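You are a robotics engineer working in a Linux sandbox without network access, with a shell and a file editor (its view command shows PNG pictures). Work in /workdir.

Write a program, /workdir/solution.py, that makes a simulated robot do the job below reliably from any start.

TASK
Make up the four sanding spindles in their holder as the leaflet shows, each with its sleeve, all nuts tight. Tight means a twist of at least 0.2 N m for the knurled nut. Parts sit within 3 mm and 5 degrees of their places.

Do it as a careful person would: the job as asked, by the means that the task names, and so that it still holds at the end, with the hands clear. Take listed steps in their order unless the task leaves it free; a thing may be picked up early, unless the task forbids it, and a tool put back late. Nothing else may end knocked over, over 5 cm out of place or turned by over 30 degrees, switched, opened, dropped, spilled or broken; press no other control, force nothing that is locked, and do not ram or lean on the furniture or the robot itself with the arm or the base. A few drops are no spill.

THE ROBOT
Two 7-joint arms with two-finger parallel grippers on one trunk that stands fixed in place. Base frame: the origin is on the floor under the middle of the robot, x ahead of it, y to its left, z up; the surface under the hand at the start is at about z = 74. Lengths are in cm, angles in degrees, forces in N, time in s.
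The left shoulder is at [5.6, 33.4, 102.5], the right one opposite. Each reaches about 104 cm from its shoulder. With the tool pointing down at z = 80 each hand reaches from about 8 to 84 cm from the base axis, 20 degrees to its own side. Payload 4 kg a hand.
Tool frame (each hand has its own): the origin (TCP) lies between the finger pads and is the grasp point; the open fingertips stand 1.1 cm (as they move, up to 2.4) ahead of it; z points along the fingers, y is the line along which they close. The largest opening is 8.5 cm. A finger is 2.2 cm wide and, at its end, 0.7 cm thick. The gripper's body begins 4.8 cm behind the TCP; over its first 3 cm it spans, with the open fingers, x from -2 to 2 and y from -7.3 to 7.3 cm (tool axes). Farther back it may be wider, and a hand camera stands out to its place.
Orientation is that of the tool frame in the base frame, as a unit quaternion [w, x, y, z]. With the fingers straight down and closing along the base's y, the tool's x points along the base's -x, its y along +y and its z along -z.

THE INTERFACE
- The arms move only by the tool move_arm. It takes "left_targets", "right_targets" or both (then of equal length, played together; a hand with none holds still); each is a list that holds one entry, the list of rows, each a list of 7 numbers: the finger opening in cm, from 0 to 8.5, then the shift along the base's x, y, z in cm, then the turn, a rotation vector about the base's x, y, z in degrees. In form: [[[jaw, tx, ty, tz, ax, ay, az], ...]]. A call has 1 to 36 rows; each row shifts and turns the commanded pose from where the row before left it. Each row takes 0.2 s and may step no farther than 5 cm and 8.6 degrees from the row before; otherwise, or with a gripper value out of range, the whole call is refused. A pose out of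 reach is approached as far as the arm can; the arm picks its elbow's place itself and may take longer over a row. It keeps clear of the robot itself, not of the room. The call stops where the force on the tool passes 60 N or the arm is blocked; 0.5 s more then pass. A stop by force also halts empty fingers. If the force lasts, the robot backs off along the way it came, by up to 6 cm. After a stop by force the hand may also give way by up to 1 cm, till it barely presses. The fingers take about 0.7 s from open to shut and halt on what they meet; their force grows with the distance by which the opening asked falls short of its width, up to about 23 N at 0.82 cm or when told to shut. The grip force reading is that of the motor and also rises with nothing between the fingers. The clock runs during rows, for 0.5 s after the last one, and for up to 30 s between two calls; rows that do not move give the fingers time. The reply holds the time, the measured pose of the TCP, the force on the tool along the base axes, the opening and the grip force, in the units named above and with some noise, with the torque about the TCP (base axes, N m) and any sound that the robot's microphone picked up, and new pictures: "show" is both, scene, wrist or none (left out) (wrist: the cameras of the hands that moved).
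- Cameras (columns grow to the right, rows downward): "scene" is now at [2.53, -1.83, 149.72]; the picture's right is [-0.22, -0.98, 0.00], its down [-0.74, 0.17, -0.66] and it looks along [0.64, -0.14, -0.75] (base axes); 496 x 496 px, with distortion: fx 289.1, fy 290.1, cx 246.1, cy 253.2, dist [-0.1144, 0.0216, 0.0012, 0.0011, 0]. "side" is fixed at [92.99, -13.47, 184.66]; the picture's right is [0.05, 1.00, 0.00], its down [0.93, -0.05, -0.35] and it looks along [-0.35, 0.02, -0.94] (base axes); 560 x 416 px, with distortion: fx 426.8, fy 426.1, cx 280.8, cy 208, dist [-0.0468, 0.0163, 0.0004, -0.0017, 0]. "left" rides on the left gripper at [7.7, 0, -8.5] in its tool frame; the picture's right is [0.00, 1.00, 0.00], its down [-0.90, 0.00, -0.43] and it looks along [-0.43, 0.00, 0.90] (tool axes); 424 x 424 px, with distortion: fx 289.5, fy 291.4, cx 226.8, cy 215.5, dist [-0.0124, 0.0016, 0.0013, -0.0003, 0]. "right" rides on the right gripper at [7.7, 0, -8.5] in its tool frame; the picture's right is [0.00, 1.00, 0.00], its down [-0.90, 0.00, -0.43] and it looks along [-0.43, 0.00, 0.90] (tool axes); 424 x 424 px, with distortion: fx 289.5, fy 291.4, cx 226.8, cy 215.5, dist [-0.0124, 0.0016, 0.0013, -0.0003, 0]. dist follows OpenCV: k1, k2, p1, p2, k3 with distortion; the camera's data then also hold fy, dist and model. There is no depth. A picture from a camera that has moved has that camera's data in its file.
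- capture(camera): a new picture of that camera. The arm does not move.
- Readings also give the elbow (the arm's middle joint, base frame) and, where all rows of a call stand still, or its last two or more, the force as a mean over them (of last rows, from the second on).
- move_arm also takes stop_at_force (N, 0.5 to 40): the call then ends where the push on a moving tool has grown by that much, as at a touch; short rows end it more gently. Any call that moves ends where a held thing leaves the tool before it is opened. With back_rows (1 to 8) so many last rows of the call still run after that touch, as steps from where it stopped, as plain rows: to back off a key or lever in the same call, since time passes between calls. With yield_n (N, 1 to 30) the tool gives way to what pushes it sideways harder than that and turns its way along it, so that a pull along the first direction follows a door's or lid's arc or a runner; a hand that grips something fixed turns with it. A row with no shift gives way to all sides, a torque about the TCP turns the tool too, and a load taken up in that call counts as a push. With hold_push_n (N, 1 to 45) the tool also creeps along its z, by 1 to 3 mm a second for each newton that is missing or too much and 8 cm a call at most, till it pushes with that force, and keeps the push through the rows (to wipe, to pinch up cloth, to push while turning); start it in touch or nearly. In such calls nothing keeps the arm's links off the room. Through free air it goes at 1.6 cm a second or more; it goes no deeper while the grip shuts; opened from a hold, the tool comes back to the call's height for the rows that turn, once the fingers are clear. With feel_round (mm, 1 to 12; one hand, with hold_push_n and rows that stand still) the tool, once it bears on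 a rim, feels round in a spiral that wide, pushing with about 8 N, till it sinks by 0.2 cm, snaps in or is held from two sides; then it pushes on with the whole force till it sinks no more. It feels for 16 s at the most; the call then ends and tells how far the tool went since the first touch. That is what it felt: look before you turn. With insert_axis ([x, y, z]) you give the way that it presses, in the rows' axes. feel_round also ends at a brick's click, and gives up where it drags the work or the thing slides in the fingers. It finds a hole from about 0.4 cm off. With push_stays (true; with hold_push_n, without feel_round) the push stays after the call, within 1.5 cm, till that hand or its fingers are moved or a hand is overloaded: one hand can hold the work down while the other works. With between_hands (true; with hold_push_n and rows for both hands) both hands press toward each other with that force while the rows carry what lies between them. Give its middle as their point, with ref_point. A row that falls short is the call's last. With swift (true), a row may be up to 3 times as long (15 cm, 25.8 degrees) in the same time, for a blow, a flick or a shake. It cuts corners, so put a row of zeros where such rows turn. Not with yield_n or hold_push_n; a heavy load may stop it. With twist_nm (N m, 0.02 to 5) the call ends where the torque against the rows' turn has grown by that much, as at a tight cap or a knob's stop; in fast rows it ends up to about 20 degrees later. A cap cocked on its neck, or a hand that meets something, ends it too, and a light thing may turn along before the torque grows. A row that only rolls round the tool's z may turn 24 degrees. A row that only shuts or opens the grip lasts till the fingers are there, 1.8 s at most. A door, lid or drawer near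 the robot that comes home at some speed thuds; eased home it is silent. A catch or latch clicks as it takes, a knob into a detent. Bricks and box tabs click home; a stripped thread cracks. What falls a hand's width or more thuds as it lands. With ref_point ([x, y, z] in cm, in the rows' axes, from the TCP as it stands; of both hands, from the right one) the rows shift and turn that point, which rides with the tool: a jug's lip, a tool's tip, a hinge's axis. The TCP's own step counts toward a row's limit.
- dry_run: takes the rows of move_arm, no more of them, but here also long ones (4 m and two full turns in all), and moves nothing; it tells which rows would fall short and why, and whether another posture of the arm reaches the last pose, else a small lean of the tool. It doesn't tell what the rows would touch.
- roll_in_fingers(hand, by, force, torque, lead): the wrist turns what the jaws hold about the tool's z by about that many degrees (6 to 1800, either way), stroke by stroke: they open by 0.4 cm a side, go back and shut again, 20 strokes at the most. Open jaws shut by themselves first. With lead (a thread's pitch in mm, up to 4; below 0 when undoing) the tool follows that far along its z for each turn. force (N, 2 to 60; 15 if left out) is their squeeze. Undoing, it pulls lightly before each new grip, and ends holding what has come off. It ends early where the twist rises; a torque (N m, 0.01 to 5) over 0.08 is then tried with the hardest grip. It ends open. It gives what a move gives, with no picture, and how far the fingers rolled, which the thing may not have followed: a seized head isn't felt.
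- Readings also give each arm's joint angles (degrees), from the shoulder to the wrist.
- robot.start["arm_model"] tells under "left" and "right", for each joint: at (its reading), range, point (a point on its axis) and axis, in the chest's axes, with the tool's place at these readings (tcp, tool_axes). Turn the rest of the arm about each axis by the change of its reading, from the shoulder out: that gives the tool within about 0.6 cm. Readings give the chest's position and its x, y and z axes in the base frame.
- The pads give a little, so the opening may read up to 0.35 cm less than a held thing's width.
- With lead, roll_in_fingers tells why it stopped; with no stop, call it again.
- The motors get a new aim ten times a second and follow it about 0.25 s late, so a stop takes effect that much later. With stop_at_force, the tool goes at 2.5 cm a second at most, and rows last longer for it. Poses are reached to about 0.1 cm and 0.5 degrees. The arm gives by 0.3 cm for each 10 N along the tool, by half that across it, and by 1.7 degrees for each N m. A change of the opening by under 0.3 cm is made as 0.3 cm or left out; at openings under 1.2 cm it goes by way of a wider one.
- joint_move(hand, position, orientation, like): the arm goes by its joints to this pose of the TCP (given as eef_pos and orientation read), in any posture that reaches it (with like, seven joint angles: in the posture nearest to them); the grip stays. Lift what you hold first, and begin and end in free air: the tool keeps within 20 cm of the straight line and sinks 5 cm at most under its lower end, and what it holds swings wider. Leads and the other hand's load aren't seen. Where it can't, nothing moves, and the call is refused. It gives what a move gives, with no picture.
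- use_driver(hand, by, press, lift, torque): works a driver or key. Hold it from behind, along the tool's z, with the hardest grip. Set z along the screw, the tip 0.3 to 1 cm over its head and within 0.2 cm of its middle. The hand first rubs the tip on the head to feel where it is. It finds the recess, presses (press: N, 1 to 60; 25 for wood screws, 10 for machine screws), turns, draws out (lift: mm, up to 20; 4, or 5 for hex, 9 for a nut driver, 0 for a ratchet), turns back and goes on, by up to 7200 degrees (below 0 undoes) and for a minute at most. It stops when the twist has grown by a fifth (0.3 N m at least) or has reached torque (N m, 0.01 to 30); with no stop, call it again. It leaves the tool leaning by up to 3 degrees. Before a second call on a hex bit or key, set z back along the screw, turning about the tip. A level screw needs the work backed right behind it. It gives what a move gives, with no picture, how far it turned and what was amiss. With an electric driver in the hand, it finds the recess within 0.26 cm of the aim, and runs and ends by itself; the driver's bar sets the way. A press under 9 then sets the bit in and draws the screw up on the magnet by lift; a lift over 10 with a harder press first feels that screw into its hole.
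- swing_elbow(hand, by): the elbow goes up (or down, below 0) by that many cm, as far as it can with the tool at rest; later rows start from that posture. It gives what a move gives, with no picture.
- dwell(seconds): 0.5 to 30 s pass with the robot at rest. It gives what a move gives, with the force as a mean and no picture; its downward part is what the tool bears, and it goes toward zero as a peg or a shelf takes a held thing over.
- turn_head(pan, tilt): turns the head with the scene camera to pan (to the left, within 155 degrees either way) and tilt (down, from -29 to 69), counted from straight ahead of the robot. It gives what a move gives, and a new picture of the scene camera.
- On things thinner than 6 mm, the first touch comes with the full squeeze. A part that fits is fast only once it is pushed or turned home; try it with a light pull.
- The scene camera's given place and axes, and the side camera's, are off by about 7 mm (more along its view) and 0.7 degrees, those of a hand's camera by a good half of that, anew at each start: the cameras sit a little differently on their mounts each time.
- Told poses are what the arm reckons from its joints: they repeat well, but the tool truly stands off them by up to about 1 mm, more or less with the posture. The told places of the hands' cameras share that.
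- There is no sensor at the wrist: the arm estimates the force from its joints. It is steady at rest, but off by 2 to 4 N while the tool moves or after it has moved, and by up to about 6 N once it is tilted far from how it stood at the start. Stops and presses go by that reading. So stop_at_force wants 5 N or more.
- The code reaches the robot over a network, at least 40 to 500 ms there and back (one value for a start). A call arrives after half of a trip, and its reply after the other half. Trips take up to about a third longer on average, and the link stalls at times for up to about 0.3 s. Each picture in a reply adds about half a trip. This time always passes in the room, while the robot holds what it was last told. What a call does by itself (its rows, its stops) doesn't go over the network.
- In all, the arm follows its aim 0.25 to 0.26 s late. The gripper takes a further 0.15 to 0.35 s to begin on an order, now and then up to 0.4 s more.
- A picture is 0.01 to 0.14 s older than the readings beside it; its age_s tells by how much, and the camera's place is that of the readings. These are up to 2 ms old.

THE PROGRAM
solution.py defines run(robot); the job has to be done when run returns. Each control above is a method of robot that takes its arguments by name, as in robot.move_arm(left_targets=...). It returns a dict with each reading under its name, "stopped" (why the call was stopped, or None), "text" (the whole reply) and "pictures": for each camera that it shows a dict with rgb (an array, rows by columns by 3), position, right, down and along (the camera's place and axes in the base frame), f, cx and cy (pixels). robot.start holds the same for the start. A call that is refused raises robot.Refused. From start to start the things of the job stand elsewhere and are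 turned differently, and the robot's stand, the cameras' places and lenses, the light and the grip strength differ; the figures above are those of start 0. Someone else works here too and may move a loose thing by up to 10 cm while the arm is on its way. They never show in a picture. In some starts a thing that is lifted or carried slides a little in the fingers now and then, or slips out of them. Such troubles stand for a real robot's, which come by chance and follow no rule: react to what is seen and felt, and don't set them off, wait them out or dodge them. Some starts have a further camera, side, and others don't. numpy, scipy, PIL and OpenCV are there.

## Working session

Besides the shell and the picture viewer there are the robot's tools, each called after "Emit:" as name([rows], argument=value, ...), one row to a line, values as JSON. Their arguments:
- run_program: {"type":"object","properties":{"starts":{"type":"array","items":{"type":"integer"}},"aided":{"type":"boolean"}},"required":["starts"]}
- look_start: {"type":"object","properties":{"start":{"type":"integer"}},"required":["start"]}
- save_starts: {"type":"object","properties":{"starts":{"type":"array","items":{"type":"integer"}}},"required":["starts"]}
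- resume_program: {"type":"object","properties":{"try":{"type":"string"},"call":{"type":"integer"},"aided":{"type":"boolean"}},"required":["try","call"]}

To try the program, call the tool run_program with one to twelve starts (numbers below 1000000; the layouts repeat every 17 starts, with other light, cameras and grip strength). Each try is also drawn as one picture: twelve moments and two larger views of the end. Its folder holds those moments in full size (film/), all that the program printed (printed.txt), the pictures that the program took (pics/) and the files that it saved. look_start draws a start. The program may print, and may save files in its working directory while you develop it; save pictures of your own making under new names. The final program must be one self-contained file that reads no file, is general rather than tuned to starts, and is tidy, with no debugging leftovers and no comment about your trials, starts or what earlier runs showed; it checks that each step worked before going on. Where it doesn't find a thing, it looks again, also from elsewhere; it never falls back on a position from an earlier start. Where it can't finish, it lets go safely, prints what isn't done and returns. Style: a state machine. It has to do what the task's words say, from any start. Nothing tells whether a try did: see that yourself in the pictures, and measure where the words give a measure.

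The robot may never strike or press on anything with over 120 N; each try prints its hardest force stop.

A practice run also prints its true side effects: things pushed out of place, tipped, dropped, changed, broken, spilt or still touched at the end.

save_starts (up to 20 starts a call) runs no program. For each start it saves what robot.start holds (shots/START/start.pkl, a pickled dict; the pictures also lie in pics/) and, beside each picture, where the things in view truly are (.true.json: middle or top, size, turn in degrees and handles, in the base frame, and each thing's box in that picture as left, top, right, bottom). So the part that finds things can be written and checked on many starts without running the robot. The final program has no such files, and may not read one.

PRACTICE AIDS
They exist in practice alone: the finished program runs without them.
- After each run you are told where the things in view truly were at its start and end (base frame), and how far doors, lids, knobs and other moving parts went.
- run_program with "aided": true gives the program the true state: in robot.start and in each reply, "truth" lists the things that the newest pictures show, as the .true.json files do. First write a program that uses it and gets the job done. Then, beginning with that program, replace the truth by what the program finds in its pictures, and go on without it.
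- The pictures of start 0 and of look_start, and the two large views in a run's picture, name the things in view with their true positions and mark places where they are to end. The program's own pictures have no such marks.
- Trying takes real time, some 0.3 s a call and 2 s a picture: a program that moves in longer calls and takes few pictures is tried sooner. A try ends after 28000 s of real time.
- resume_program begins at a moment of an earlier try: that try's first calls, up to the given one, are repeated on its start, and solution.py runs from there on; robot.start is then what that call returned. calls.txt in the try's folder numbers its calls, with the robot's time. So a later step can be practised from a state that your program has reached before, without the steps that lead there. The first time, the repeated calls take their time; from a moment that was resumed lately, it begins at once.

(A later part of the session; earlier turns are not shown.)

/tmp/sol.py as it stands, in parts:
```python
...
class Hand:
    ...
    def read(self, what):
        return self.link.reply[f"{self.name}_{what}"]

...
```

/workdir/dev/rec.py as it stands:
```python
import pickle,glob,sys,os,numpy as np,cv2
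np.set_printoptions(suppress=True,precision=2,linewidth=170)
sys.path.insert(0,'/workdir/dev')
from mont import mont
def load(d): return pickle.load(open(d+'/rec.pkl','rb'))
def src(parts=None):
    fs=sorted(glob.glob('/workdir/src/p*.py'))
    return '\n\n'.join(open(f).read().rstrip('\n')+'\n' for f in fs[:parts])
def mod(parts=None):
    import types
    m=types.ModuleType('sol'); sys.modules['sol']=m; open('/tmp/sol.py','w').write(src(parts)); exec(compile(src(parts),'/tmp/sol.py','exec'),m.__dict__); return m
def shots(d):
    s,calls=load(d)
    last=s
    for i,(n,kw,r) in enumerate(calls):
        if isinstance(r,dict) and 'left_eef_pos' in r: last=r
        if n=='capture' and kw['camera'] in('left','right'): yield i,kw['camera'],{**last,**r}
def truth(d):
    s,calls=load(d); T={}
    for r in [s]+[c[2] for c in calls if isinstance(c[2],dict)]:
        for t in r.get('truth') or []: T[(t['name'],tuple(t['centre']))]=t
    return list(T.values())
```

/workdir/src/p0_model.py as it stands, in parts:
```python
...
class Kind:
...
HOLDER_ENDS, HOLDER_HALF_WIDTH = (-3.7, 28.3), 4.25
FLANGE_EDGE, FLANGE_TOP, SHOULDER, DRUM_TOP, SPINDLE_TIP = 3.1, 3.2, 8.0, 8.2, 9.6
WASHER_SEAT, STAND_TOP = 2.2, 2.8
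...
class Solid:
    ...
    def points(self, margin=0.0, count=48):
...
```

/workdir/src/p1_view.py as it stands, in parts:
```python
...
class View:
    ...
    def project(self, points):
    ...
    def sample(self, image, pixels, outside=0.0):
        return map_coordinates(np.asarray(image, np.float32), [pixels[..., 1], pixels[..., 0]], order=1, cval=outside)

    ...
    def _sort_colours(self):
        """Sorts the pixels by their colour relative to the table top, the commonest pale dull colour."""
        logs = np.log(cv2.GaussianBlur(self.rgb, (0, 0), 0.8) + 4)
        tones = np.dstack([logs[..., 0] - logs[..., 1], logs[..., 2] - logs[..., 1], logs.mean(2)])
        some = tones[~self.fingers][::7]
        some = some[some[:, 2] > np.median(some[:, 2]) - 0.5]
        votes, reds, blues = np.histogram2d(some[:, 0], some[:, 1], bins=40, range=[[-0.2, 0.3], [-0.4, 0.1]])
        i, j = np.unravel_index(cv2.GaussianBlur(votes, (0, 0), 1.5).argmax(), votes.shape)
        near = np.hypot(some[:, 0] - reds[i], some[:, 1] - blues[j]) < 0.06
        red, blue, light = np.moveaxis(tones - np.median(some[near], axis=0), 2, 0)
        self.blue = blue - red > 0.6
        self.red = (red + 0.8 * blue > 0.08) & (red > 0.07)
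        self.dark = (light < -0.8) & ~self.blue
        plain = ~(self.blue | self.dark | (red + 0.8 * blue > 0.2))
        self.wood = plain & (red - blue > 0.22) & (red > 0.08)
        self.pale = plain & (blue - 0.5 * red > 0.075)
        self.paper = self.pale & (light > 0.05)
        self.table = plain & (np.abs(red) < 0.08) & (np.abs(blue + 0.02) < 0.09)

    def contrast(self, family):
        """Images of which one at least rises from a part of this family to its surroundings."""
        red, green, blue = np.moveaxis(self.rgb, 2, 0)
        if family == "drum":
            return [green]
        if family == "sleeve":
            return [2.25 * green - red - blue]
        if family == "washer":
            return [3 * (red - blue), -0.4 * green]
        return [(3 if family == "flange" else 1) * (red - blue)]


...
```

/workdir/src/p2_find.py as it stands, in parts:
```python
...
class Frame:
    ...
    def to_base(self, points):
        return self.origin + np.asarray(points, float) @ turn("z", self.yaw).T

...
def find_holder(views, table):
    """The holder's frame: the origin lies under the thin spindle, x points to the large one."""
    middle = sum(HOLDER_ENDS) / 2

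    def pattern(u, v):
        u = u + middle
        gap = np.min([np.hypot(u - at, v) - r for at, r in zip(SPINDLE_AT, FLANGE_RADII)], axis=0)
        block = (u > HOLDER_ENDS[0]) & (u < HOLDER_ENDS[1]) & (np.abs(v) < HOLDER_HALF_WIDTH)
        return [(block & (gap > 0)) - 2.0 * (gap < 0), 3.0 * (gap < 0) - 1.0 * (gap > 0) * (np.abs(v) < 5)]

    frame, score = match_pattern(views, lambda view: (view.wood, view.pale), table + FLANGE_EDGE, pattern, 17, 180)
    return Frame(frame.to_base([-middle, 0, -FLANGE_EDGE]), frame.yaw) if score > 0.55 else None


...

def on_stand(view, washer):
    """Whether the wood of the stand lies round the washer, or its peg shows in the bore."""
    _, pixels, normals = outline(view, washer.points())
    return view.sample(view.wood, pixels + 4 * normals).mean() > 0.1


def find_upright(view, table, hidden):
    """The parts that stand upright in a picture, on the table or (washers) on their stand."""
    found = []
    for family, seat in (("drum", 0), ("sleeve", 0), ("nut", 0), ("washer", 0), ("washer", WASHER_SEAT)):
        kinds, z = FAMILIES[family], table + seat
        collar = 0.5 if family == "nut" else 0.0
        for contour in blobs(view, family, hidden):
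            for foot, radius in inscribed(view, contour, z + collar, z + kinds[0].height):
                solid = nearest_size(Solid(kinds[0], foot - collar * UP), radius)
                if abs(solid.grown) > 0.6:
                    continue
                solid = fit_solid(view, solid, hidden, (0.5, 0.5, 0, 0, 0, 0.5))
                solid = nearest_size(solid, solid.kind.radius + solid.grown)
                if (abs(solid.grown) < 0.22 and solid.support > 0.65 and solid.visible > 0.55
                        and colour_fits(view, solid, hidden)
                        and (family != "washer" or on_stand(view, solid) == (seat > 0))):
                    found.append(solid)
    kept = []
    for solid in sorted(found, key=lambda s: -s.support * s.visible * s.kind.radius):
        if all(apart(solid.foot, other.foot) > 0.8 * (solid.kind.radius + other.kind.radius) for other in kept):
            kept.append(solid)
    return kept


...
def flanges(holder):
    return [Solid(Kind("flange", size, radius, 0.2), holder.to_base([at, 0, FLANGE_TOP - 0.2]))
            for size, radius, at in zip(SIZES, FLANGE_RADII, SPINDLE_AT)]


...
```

View /workdir/dev/m.png

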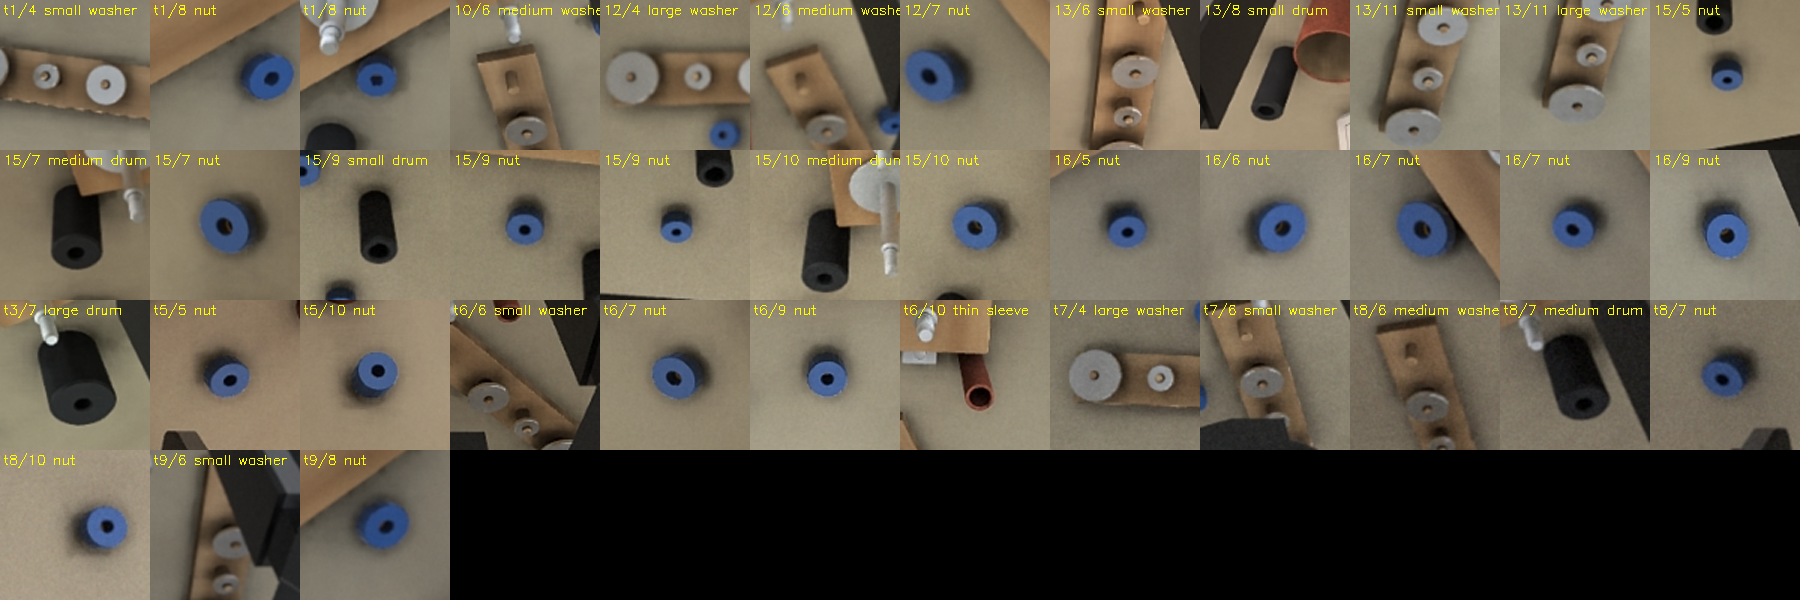

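```bash
cd /workdir && python3 - <<'EOF'
s=open('src/p1_view.py').read()
s=s.replace('''        if family == "washer":
            return [3 * (red - blue), -0.4 * green]
        return [(3 if family == "flange" else 1) * (red - blue)]
''','''        if family == "nut":
            return [60 * np.log((red + 20) / (blue + 20))]
        return [3 * (red - blue), -0.4 * green] if family == "washer" else [3 * (red - blue)]
''')
s=s.replace("        self.blue = blue - red > 0.6\n","        self.warmth = red - blue\n        self.blue = self.warmth < -0.6\n").replace("(red - blue > 0.22)","(self.warmth > 0.22)")
open('src/p1_view.py','w').write(s)
s=open('src/p2_find.py').read()
a=s.index("def on_stand("); b=s.index("def find_upright(")
s=s[:a]+'''def on_stand(view, washer):
    """Whether the stand's wooden peg shows in the washer's bore."""
    bore = replace(washer, grown=0.2 - washer.kind.radius).points(count=8)
    return np.percentile(view.sample(view.warmth, view.project(bore)), 75) > 0.08


'''+s[b:]
s=s.replace('Kind("flange", size, radius, 0.2), holder.to_base([at, 0, FLANGE_TOP - 0.2])','Kind("flange", size, radius, 0.0), holder.to_base([at, 0, FLANGE_TOP])')
s=s.replace("FLANGE_EDGE","FLANGE_TOP")
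open('src/p2_find.py','w').write(s)
s=open('src/p0_model.py').read()
s=s.replace("FLANGE_EDGE, FLANGE_TOP, SHOULDER, DRUM_TOP, SPINDLE_TIP = 3.1, 3.2,","FLANGE_TOP, SHOULDER, DRUM_TOP, SPINDLE_TIP = 3.2,")
open('src/p0_model.py','w').write(s)
EOF
python3 dev/v4.py | cut -c1-150; python3 dev/v3.py | grep -v leaflet
```

```text
_start1 [67.81 -7.01 73.82] -90.11 [-0.36  0.16  0.48  0.07 -0.14 -0.18] r4:-0.6,-0.3 r3:+0.8,-0.4 r3:+0.3,+0.1 r4:+0.0,+0.2 l2:-0.0,+0.2 l4:-0.3,-0.1
start10 [ 62.82 -11.94  74.2 ] -89.98 [ 0.28 -0.55  0.07 -0.08 -0.51 -0.15] r4:-0.7,-0.0 r3:+0.3,+0.0 r4:-0.3,-0.1 r3:-0.3,+0.1 l2:+0.1,-0.3 l4:+0.4,+
start12 [ 62.79 -16.94  73.95] -89.99 [ 0.36 -0.53 -0.47  0.32  0.29 -0.28] r4:+0.2,-0.1 r3:+0.0,+0.0 r4:+0.1,-0.1 r3:-0.2,-0.1 l2:+0.4,-0.0 l4:-0.2,+
start13 [52.76 -1.99 74.06] -89.93 [ 0.3  -0.28  0.44 -0.09 -0.15  0.16] r4:+0.2,+0.0 r3:+0.3,+0.2 r3:+0.1,-0.1 r4:+0.0,+0.0 l3:+0.3,+0.2 l4:-0.3,-0.3
start15 [57.83  3.03 74.02] -89.97 [-0.48 -0.5  -0.32 -0.14 -0.02 -0.39] r4:+0.2,-0.1 r3:-0.1,+0.4 r3:-0.0,+0.2 r4:+0.2,+0.2 l3:-0.3,-0.2 l4:-0.1,-0.1
start16 [ 62.73 -11.99  73.97] -90.21 [ 0.08 -0.08  0.57  0.19 -0.14  0.31] r4:+0.0,-0.0 r3:+0.6,-0.5 r4:+0.4,-0.1 r4:+0.2,-0.4 l2:-0.1,+0.9 l4:-1.1,+
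_start3 [ 52.81 -12.06  74.05] -90.17 [-0.47  0.19  0.1  -0.54  0.06 -0.22] r4:+0.0,-0.0 r3:+0.5,+0.0 r4:+0.1,+0.2 r4:-0.0,+0.1 l3:-0.2,+0.0 l3:-0.0,-
_start5 [ 62.8  -12.02  74.09] -89.96 [ 0.04 -0.14 -0.12 -0.43  0.3   0.07] r4:-0.7,-0.1 r3:+0.1,-0.3 r4:-0.5,+0.1 r4:-0.5,+0.0 l2:+1.1,-0.5 l4:+0.7,+
_start6 [62.81 -6.98 73.89] -89.9 [ 0.09 -0.04 -0.31 -0.14 -0.02 -0.11] r4:+0.1,-0.1 r3:-0.0,+0.0 r4:+0.3,-0.1 r4:-0.4,-0.3 l3:+0.8,+0.2 l3:-0.1,+0.4 
_start7 [ 62.81 -12.01  73.96] -90.01 [-0.15  0.38  0.01 -0.32 -0.23 -0.02] r4:-0.5,+0.1 r3:-0.1,-0.1 r4:+0.2,+0.2 r4:-0.0,-0.3 l2:+0.1,-0.1 l4:+0.1,+
_start8 [ 62.83 -11.98  73.99] -90.09 [-0.03  0.15  0.52 -0.19 -0.01 -0.14] r4:+0.1,-0.2 r3:+0.3,-0.4 r4:+0.0,-0.3 r4:+0.1,-0.3 l2:+0.4,+0.5 l4:-0.8,+
_start9 [ 57.8  -16.89  74.07] -89.93 [ 0.08 -0.29 -0.04 -0.05  0.1  -0.42] r4:-0.2,+0.0 r3:+0.1,-0.0 r4:-0.1,-0.0 r3:-0.3,-0.3 l2:+0.4,-0.1 l4:-0.1,+
[-0.02 -0.    0.01  0.03 -0.08  0.01  0.08 -0.03] [0.12 0.08 0.09 0.06 0.07 0.04 0.14 0.07]
   FALSE 4 small washer [66.18 11.7  73.95] 0.07 1.00 1.00 small washer 1.3
   FALSE 1 large washer [45.82 23.81 74.06] 0.20 1.00 1.00 large washer 0.9
   FALSE 1 medium washer [44.4  11.08 74.06] 0.15 1.00 1.00 medium washer 1.1
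   FALSE 1 small washer [45.09 17.18 74.06] 0.12 1.00 1.00 small washer 0.9
   never small sanding sleeve [30.2, -22.8, 76.5]
   never large washer [46.7, 23.7, 76.3]
   FALSE 0 small drum [ 85.22 -74.91  74.02] -0.20 0.66 1.00 large sanding sleeve 20.6
   never knurled nut [34.0, -3.7, 74.7]
   never thin sanding sleeve [28.6, 18.7, 76.5]
   never medium sanding sleeve [30.3, -26.8, 76.5]
   FALSE 0 small washer [ 71.48 -87.35  73.99] -0.17 0.65 0.79 large rubber drum 15.6
573 22
large drum     n 31 err [0.09 0.2  0.27] close [0.09 0.27] grown far -0.021 close -0.015±0.009 radial fit [ 0.09 -0.04] sup [1. 1.]
large sleeve   n 56 err [0.07 0.17 0.18] close [0.07 0.18] grown far +0.060 close +0.039±0.012 radial fit [-0.04  0.04] sup [0.94 1.  ]
large washer   n 26 err [0.1  0.21 0.23] close [0.11 0.15] grown far -0.016 close -0.001±0.025 radial fit [ 0.14 -0.02] sup [0.88 1.  ]
medium drum    n 32 err [0.06 0.21 0.27] close [0.07 0.27] grown far -0.019 close -0.020±0.015 radial fit [ 0.02 -0.01] sup [0.95 1.  ]
medium sleeve  n 39 err [0.06 0.22 0.24] close [0.05 0.24] grown far +0.051 close +0.025±0.032 radial fit [-0.03  0.03] sup [0.99 1.  ]
medium washer  n 40 err [0.08 0.2  0.25] close [0.17 0.25] grown far -0.011 close -0.072±0.028 radial fit [0.08 0.01] sup [0.81 1.  ]
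nut            n 218 err [0.09 0.21 0.35] close [0.1  0.35] grown far -0.081 close -0.076±0.036 radial fit [-0.02  0.02] sup [0.85 1.  ]
small drum     n 39 err [0.08 0.19 0.31] close [0.04 0.19] grown far -0.021 close -0.016±0.008 radial fit [ 0.06 -0.01] sup [1. 1.]
small sleeve   n 18 err [0.1  0.27 0.29] close [0.04 0.05] grown far +0.015 close +0.023±0.001 radial fit [ 0.01 -0.06] sup [1. 1.]
small washer   n 30 err [0.08 0.24 0.58] close [0.03 0.03] grown far -0.014 close +0.011±0.000 radial fit [0.18 0.  ] sup [0.99 1.  ]
thin sleeve    n 44 err [0.05 0.14 0.22] close [0.04 0.07] grown far +0.011 close +0.022±0.007 radial fit [-0.01  0.01] sup [0.96 1.  ]
```

```bash
cd /workdir && ls . src dev runs && cat src/p0_model.py src/p1_view.py
```

```text
.:
dev
pics
runs
shots
solution.py
src
start0

dev:
E.pkl
base.py
cal008.pkl
cal9.pkl
cal9b.pkl
e1.py
e2.py
e3.py
e4.py
e5.py
hook.py
m.png
m2.png
mont.py
rec.py
s1.py
s2.py
t1.py
t2.py
t3.py
t4.py
t5.py
t6.py
t7.py
t8.py
v1.py
v2.py
v3.py
v4.py
vis.py

runs:
002_start9
003_start9
004_start9
005_start9
006_start9
007_start0
007_start1
007_start15
007_start2
008_start1
008_start10
008_start12
008_start13
008_start15
008_start16
008_start3
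008_start5
008_start6
008_start7
008_start8
008_start9

src:
p0_model.py
p1_view.py
p2_find.py
p3_hand.py
"""Make up the four sanding spindles: drums, sleeves, washers, then the nuts.

Lengths are in cm and angles in degrees, in the robot's base frame unless said otherwise.
"""
import math
from dataclasses import dataclass, field, replace

import cv2
import numpy as np
from scipy.ndimage import gaussian_filter1d, map_coordinates, maximum_filter
from scipy.optimize import least_squares
from scipy.spatial.transform import Rotation

UP = np.array([0.0, 0.0, 1.0])


def turn(axis, degrees):
    return Rotation.from_euler(axis, degrees, degrees=True).as_matrix()


def heading(degrees):
    return np.array([math.cos(math.radians(degrees)), math.sin(math.radians(degrees)), 0.0])


def apart(a, b):
    """Level distance between points."""
    return np.linalg.norm(np.asarray(a)[..., :2] - np.asarray(b)[..., :2], axis=-1)


def corners(xs, ys, zs):
    return np.array([[x, y, z] for x in xs for y in ys for z in zs], float)


# ---------------------------------------------------------------- the things of the job

@dataclass(frozen=True)
class Kind:
    family: str
    size: str
    radius: float
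    height: float

    def __str__(self):
        return f"{self.size} {self.family}".strip()

    @property
    def profile(self):
        """(radius, height) of the circles whose hull is the outer shape."""
        r, h = self.radius, self.height
        if self.family == "drum":
            return (r - 0.15, 0.0), (r, 0.15), (r, h - 0.15), (r - 0.15, h)
        if self.family == "nut":
            return (0.7, 0.0), (r, 0.5), (r, h)
        return (r, 0.0), (r, h)


SIZES = ("thin", "small", "medium", "large")
DRUMS = [Kind("drum", s, r, 5.0) for s, r in zip(SIZES[1:], (1.25, 1.9, 2.5))]
SLEEVES = [Kind("sleeve", s, r, 5.0) for s, r in zip(SIZES, (0.81, 1.45, 2.1, 2.7))]
WASHERS = [Kind("washer", s, r, 0.3) for s, r in zip(SIZES[1:], (1.2, 1.85, 2.45))]
NUT = Kind("nut", "", 1.35, 1.5)
FAMILIES = {"drum": DRUMS, "sleeve": SLEEVES, "washer": WASHERS, "nut": [NUT]}

# The holder, along its length from the thin spindle; heights are above the table.
SPINDLE_AT = np.array([0.0, 7.0, 15.0, 23.78])
FLANGE_RADII = np.array([1.0, 1.65, 2.3, 2.9])
HOLDER_ENDS, HOLDER_HALF_WIDTH = (-3.7, 28.3), 4.25
FLANGE_TOP, SHOULDER, DRUM_TOP, SPINDLE_TIP = 3.2, 8.0, 8.2, 9.6
WASHER_SEAT, STAND_TOP = 2.2, 2.8
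LEAFLET_HALF_WIDTH, LEAFLET_HEIGHT, LEAFLET_DEPTH, LEAFLET_LEAN = 21.0, 26.5, 20.0, 26.0


@dataclass(eq=False)
class Solid:
    """A round thing of some kind: the middle of its foot, and its axis from foot to top."""
    kind: Kind
    foot: np.ndarray
    axis: np.ndarray = field(default_factory=UP.copy)
    grown: float = 0.0          # by how much its radius appears larger than the kind's
    support: float = 0.0        # share of its visible outline that a picture confirmed
    visible: float = 0.0        # share of its outline that was visible

    @property
    def middle(self):
        return self.foot + self.axis * self.kind.height / 2

    @property
    def tilt(self):
        return math.degrees(math.acos(np.clip(self.axis[2], -1, 1)))

    def points(self, margin=0.0, count=48):
        u = np.cross(self.axis, [0.6, 0.64, 0.48])
        u /= np.linalg.norm(u)
        angle = np.arange(count)[:, None] * 2 * np.pi / count
        ring = np.cos(angle) * u + np.sin(angle) * np.cross(self.axis, u)
        return np.concatenate([self.foot + h * self.axis + (r + self.grown + margin) * ring
                               for r, h in self.kind.profile])


# ---------------------------------------------------------------- the hand

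OPEN = 8.5
CAMERA_AT = np.array([7.7, 0.0, -8.5])
CAMERA_AXES = turn("xyz", [-25.5, 0, 90])
WRIST_BEHIND = 30.95
PAD_HALF_WIDTH, PAD_THICKNESS, PAD_LENGTH = 1.1, 0.75, 3.75


def fingertip(opening):
    """How far the fingertips stand ahead of the TCP: the fingers swing on 5.72 cm links."""
    return math.sqrt(5.72 ** 2 - (opening / 2 - 0.57) ** 2) - 3.28


def attitude(yaw, lean):
    """Tool axes: pointing down, leaning towards the camera's side, then turned about the vertical."""
    return turn("z", yaw) @ np.diag([-1.0, 1.0, -1.0]) @ turn("y", lean)


def finger_blocks(opening):
    """Convex blocks that enclose pads and linkages, in the tool frame."""
    inner, tip = opening / 2, fingertip(opening)
    blocks = []
    for side in (-1, 1):
        pad = corners((-1.1, 1.1), (inner, inner + PAD_THICKNESS), (tip - PAD_LENGTH, tip))
        back = corners((-0.8, 0.8), (inner + 0.3, inner + 1.4), (tip - 4.5, tip - 0.6))
        links = np.r_[corners((-1.3, 1.3), (inner + 0.1, inner + 1.6), (tip - 3.9,)),
                      corners((-1.5, 1.5), (inner + 0.1, inner + 3.2), (tip - 4.8,)),
                      corners((-2.0, 2.0), (min(inner, 1.5), 7.3), (-6.5,))]
        blocks += [block * [1, side, 1] for block in (pad, back, links)]
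    return blocks
# ---------------------------------------------------------------- pictures

class View:
    """A picture of a hand camera. `mount` is that camera's shift and turn off its told place."""

    def __init__(self, picture, tcp, opening, mount):
        self.rgb = np.asarray(picture["rgb"], np.float32)
        self.tcp, self.opening, self.mount = np.array(tcp, float), opening, mount
        u, _, vt = np.linalg.svd(np.column_stack([picture[k] for k in ("right", "down", "along")]))
        self.tool = u @ vt @ CAMERA_AXES.T
        self.focus = np.array([picture["f"], picture.get("fy", picture["f"])])
        self.centre = np.array([picture["cx"], picture["cy"]])
        self.dist = np.array(picture.get("dist", np.zeros(5)), float)
        self.place()
        self.fingers = self.cover([self.tcp + b @ self.tool.T for b in finger_blocks(opening)], 2)
        self._sort_colours()

    def place(self, mount=None):
        mount = self.mount if mount is None else mount
        self.eye = self.tcp + self.tool @ (CAMERA_AT + CAMERA_AXES @ mount[:3])
        self.axes = self.tool @ CAMERA_AXES @ Rotation.from_rotvec(np.radians(mount[3:])).as_matrix()

    def project(self, points):
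        local = (np.asarray(points, float) - self.eye) @ self.axes
        flat = np.clip(local[..., :2] / np.maximum(local[..., 2:], 0.05), -2.5, 2.5)
        x, y = flat[..., 0], flat[..., 1]
        k1, k2, p1, p2, k3 = self.dist
        r2 = x * x + y * y
        gain = 1 + r2 * (k1 + r2 * (k2 + r2 * k3))
        bent = np.stack([x * gain + 2 * p1 * x * y + p2 * (r2 + 2 * x * x),
                         y * gain + 2 * p2 * x * y + p1 * (r2 + 2 * y * y)], -1)
        return bent * self.focus + self.centre

    def onto(self, pixels, z):
        """Where the rays through these pixels meet the level z; rays that are too flat are cut short."""
        matrix = np.array([[self.focus[0], 0, self.centre[0]], [0, self.focus[1], self.centre[1]], [0, 0, 1]])
        flat = cv2.undistortPoints(np.asarray(pixels, float).reshape(-1, 1, 2), matrix, self.dist)[:, 0]
        rays = np.c_[flat, np.ones(len(flat))] @ self.axes.T
        return self.eye + rays * (self.eye[2] - z) / np.maximum(-rays[:, 2:], 0.2)

    def cover(self, solids, margin=0):
        """Mask of the pixels that the hulls of these sets of points cover."""
        mask = np.zeros(self.rgb.shape[:2], np.uint8)
        for points in solids:
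            cv2.fillConvexPoly(mask, cv2.convexHull(np.int32(self.project(points).round())), 1)
        return grow(mask, margin)

    def sample(self, image, pixels, outside=0.0):
        return map_coordinates(np.asarray(image, np.float32), [pixels[..., 1], pixels[..., 0]], order=1, cval=outside)

    def lay_flat(self, images, grid):
        """The images as they fall on a level grid of points."""
        pixels = self.project(grid).astype(np.float32)
        return [cv2.remap(np.asarray(image, np.float32), pixels, None, cv2.INTER_LINEAR) for image in images]

    def _sort_colours(self):
        """Sorts the pixels by their colour relative to the table top, the commonest pale dull colour."""
        logs = np.log(cv2.GaussianBlur(self.rgb, (0, 0), 0.8) + 4)
        tones = np.dstack([logs[..., 0] - logs[..., 1], logs[..., 2] - logs[..., 1], logs.mean(2)])
        some = tones[~self.fingers][::7]
        some = some[some[:, 2] > np.median(some[:, 2]) - 0.5]
        votes, reds, blues = np.histogram2d(some[:, 0], some[:, 1], bins=40, range=[[-0.2, 0.3], [-0.4, 0.1]])
        i, j = np.unravel_index(cv2.GaussianBlur(votes, (0, 0), 1.5).argmax(), votes.shape)
        near = np.hypot(some[:, 0] - reds[i], some[:, 1] - blues[j]) < 0.06
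        red, blue, light = np.moveaxis(tones - np.median(some[near], axis=0), 2, 0)
        self.warmth = red - blue
        self.blue = self.warmth < -0.6
        self.red = (red + 0.8 * blue > 0.08) & (red > 0.07)
        self.dark = (light < -0.8) & ~self.blue
        plain = ~(self.blue | self.dark | (red + 0.8 * blue > 0.2))
        self.wood = plain & (self.warmth > 0.22) & (red > 0.08)
        self.pale = plain & (blue - 0.5 * red > 0.075)
        self.paper = self.pale & (light > 0.05)
        self.table = plain & (np.abs(red) < 0.08) & (np.abs(blue + 0.02) < 0.09)

    def contrast(self, family):
        """Images of which one at least rises from a part of this family to its surroundings."""
        red, green, blue = np.moveaxis(self.rgb, 2, 0)
        if family == "drum":
            return [green]
        if family == "sleeve":
            return [2.25 * green - red - blue]
        if family == "nut":
            return [60 * np.log((red + 20) / (blue + 20))]
        return [3 * (red - blue), -0.4 * green] if family == "washer" else [3 * (red - blue)]


def grow(mask, margin):
    mask = np.asarray(mask, np.uint8)
    if margin:
        mask = cv2.dilate(mask, cv2.getStructuringElement(cv2.MORPH_ELLIPSE, (2 * margin + 1,) * 2))
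    return mask.astype(bool)


def level_grid(low, high, cell, z):
    xs, ys = (np.arange(a, b, cell) for a, b in zip(low, high))
    return np.stack(np.meshgrid(xs, ys, [z], indexing="ij"), -1)[:, :, 0]


def outline(view, points, count=80):
    """Spots along the outline of a convex solid, their pixels, and the outward normals there."""
    pixels = view.project(points)
    hull = cv2.convexHull(pixels.astype(np.float32), returnPoints=False)[:, 0]
    hull = np.append(hull, hull[0])
    run = np.r_[0, np.cumsum(np.linalg.norm(np.diff(pixels[hull], axis=0), axis=1))]
    stops = np.linspace(0, run[-1], count, endpoint=False)
    spots = np.column_stack([np.interp(stops, run, points[hull, k]) for k in range(3)])
    pixels = view.project(spots)
    normals = (np.roll(pixels, -1, 0) - np.roll(pixels, 1, 0))[:, ::-1] * [1, -1]
    normals /= np.linalg.norm(normals, axis=1, keepdims=True) + 1e-9
    return spots, pixels, normals * np.sign(((pixels - pixels.mean(0)) * normals).sum())


def find_edges(view, images, pixels, normals, reach):
    """Along each normal: how far out the steepest rise of the images lies, and how steep it is."""
    steps = np.arange(-reach - 2, reach + 2.01, 0.25)
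    profiles = [view.sample(image, pixels[:, None] + steps[:, None] * normals[:, None]) for image in images]
    slope = 4 * gaussian_filter1d(profiles, 3, axis=2, order=1, mode="nearest").max(0)
    peak = slope[:, 8:-8].argmax(1) + 8
    before, at, after = (slope[np.arange(len(peak)), peak + k] for k in (-2, 0, 2))
    offset = steps[peak] + 0.5 * np.clip(0.5 * (before - after) / np.minimum(before - 2 * at + after, -1e-6), -1, 1)
    return offset, np.where((peak > 8) & (peak < len(steps) - 9), at, 0.0)


def in_sight(view, pixels, hidden, border=5):
    size = np.array(view.rgb.shape[1::-1])
    return ((pixels > border) & (pixels < size - 1 - border)).all(-1) & (view.sample(hidden, pixels, 1) < 0.5)


def fit_solid(view, solid, hidden, slack, reach=(4, 3, 2)):
    """Moves a solid until its outline lies on edges of the picture.

    `slack` tells how far x, y, z, the tilts about x and y, and the radius may be off at the outset.
    """
    images = view.contrast(solid.kind.family)
    slack = np.array(slack, float) * [1, 1, 1, math.radians(1), math.radians(1), 1]
    change, fitted = np.zeros(6), solid
    for width in reach:
        spots, pixels, normals = outline(view, fitted.points())
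        seen = in_sight(view, pixels, hidden)
        offset, steepness = find_edges(view, images, pixels, normals, width)
        found = seen & (steepness > 3)
        if found.sum() < 8:
            return replace(solid, support=0.0, visible=seen.mean())
        arm = spots - fitted.middle
        radial = arm - np.outer(arm @ fitted.axis, fitted.axis)
        radial /= np.linalg.norm(radial, axis=1, keepdims=True) + 1e-9
        motions = [*np.eye(3), np.cross([1, 0, 0], arm), np.cross([0, 1, 0], arm), radial]
        jacobian = np.column_stack([((view.project(spots + 1e-3 * m) - pixels) * normals).sum(1) * 1e3
                                    for m in motions]) * slack
        wanted, rest = offset + jacobian @ change, offset
        for spread in np.geomspace(width, 0.6, 8):
            weight = found / (1 + (rest / spread) ** 2) ** 2
            change = np.linalg.solve(jacobian.T * weight @ jacobian + np.eye(6), jacobian.T * weight @ wanted)
            rest = wanted - jacobian @ change
        moved = change * slack
        axis = Rotation.from_rotvec([*moved[3:5], 0]).apply(solid.axis)
        fitted = replace(solid, foot=solid.middle + moved[:3] - axis * solid.kind.height / 2, axis=axis,
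                         grown=solid.grown + moved[5], visible=seen.mean(),
                         support=(found & (np.abs(rest) < 1.2)).sum() / seen.sum())
    return fitted
```

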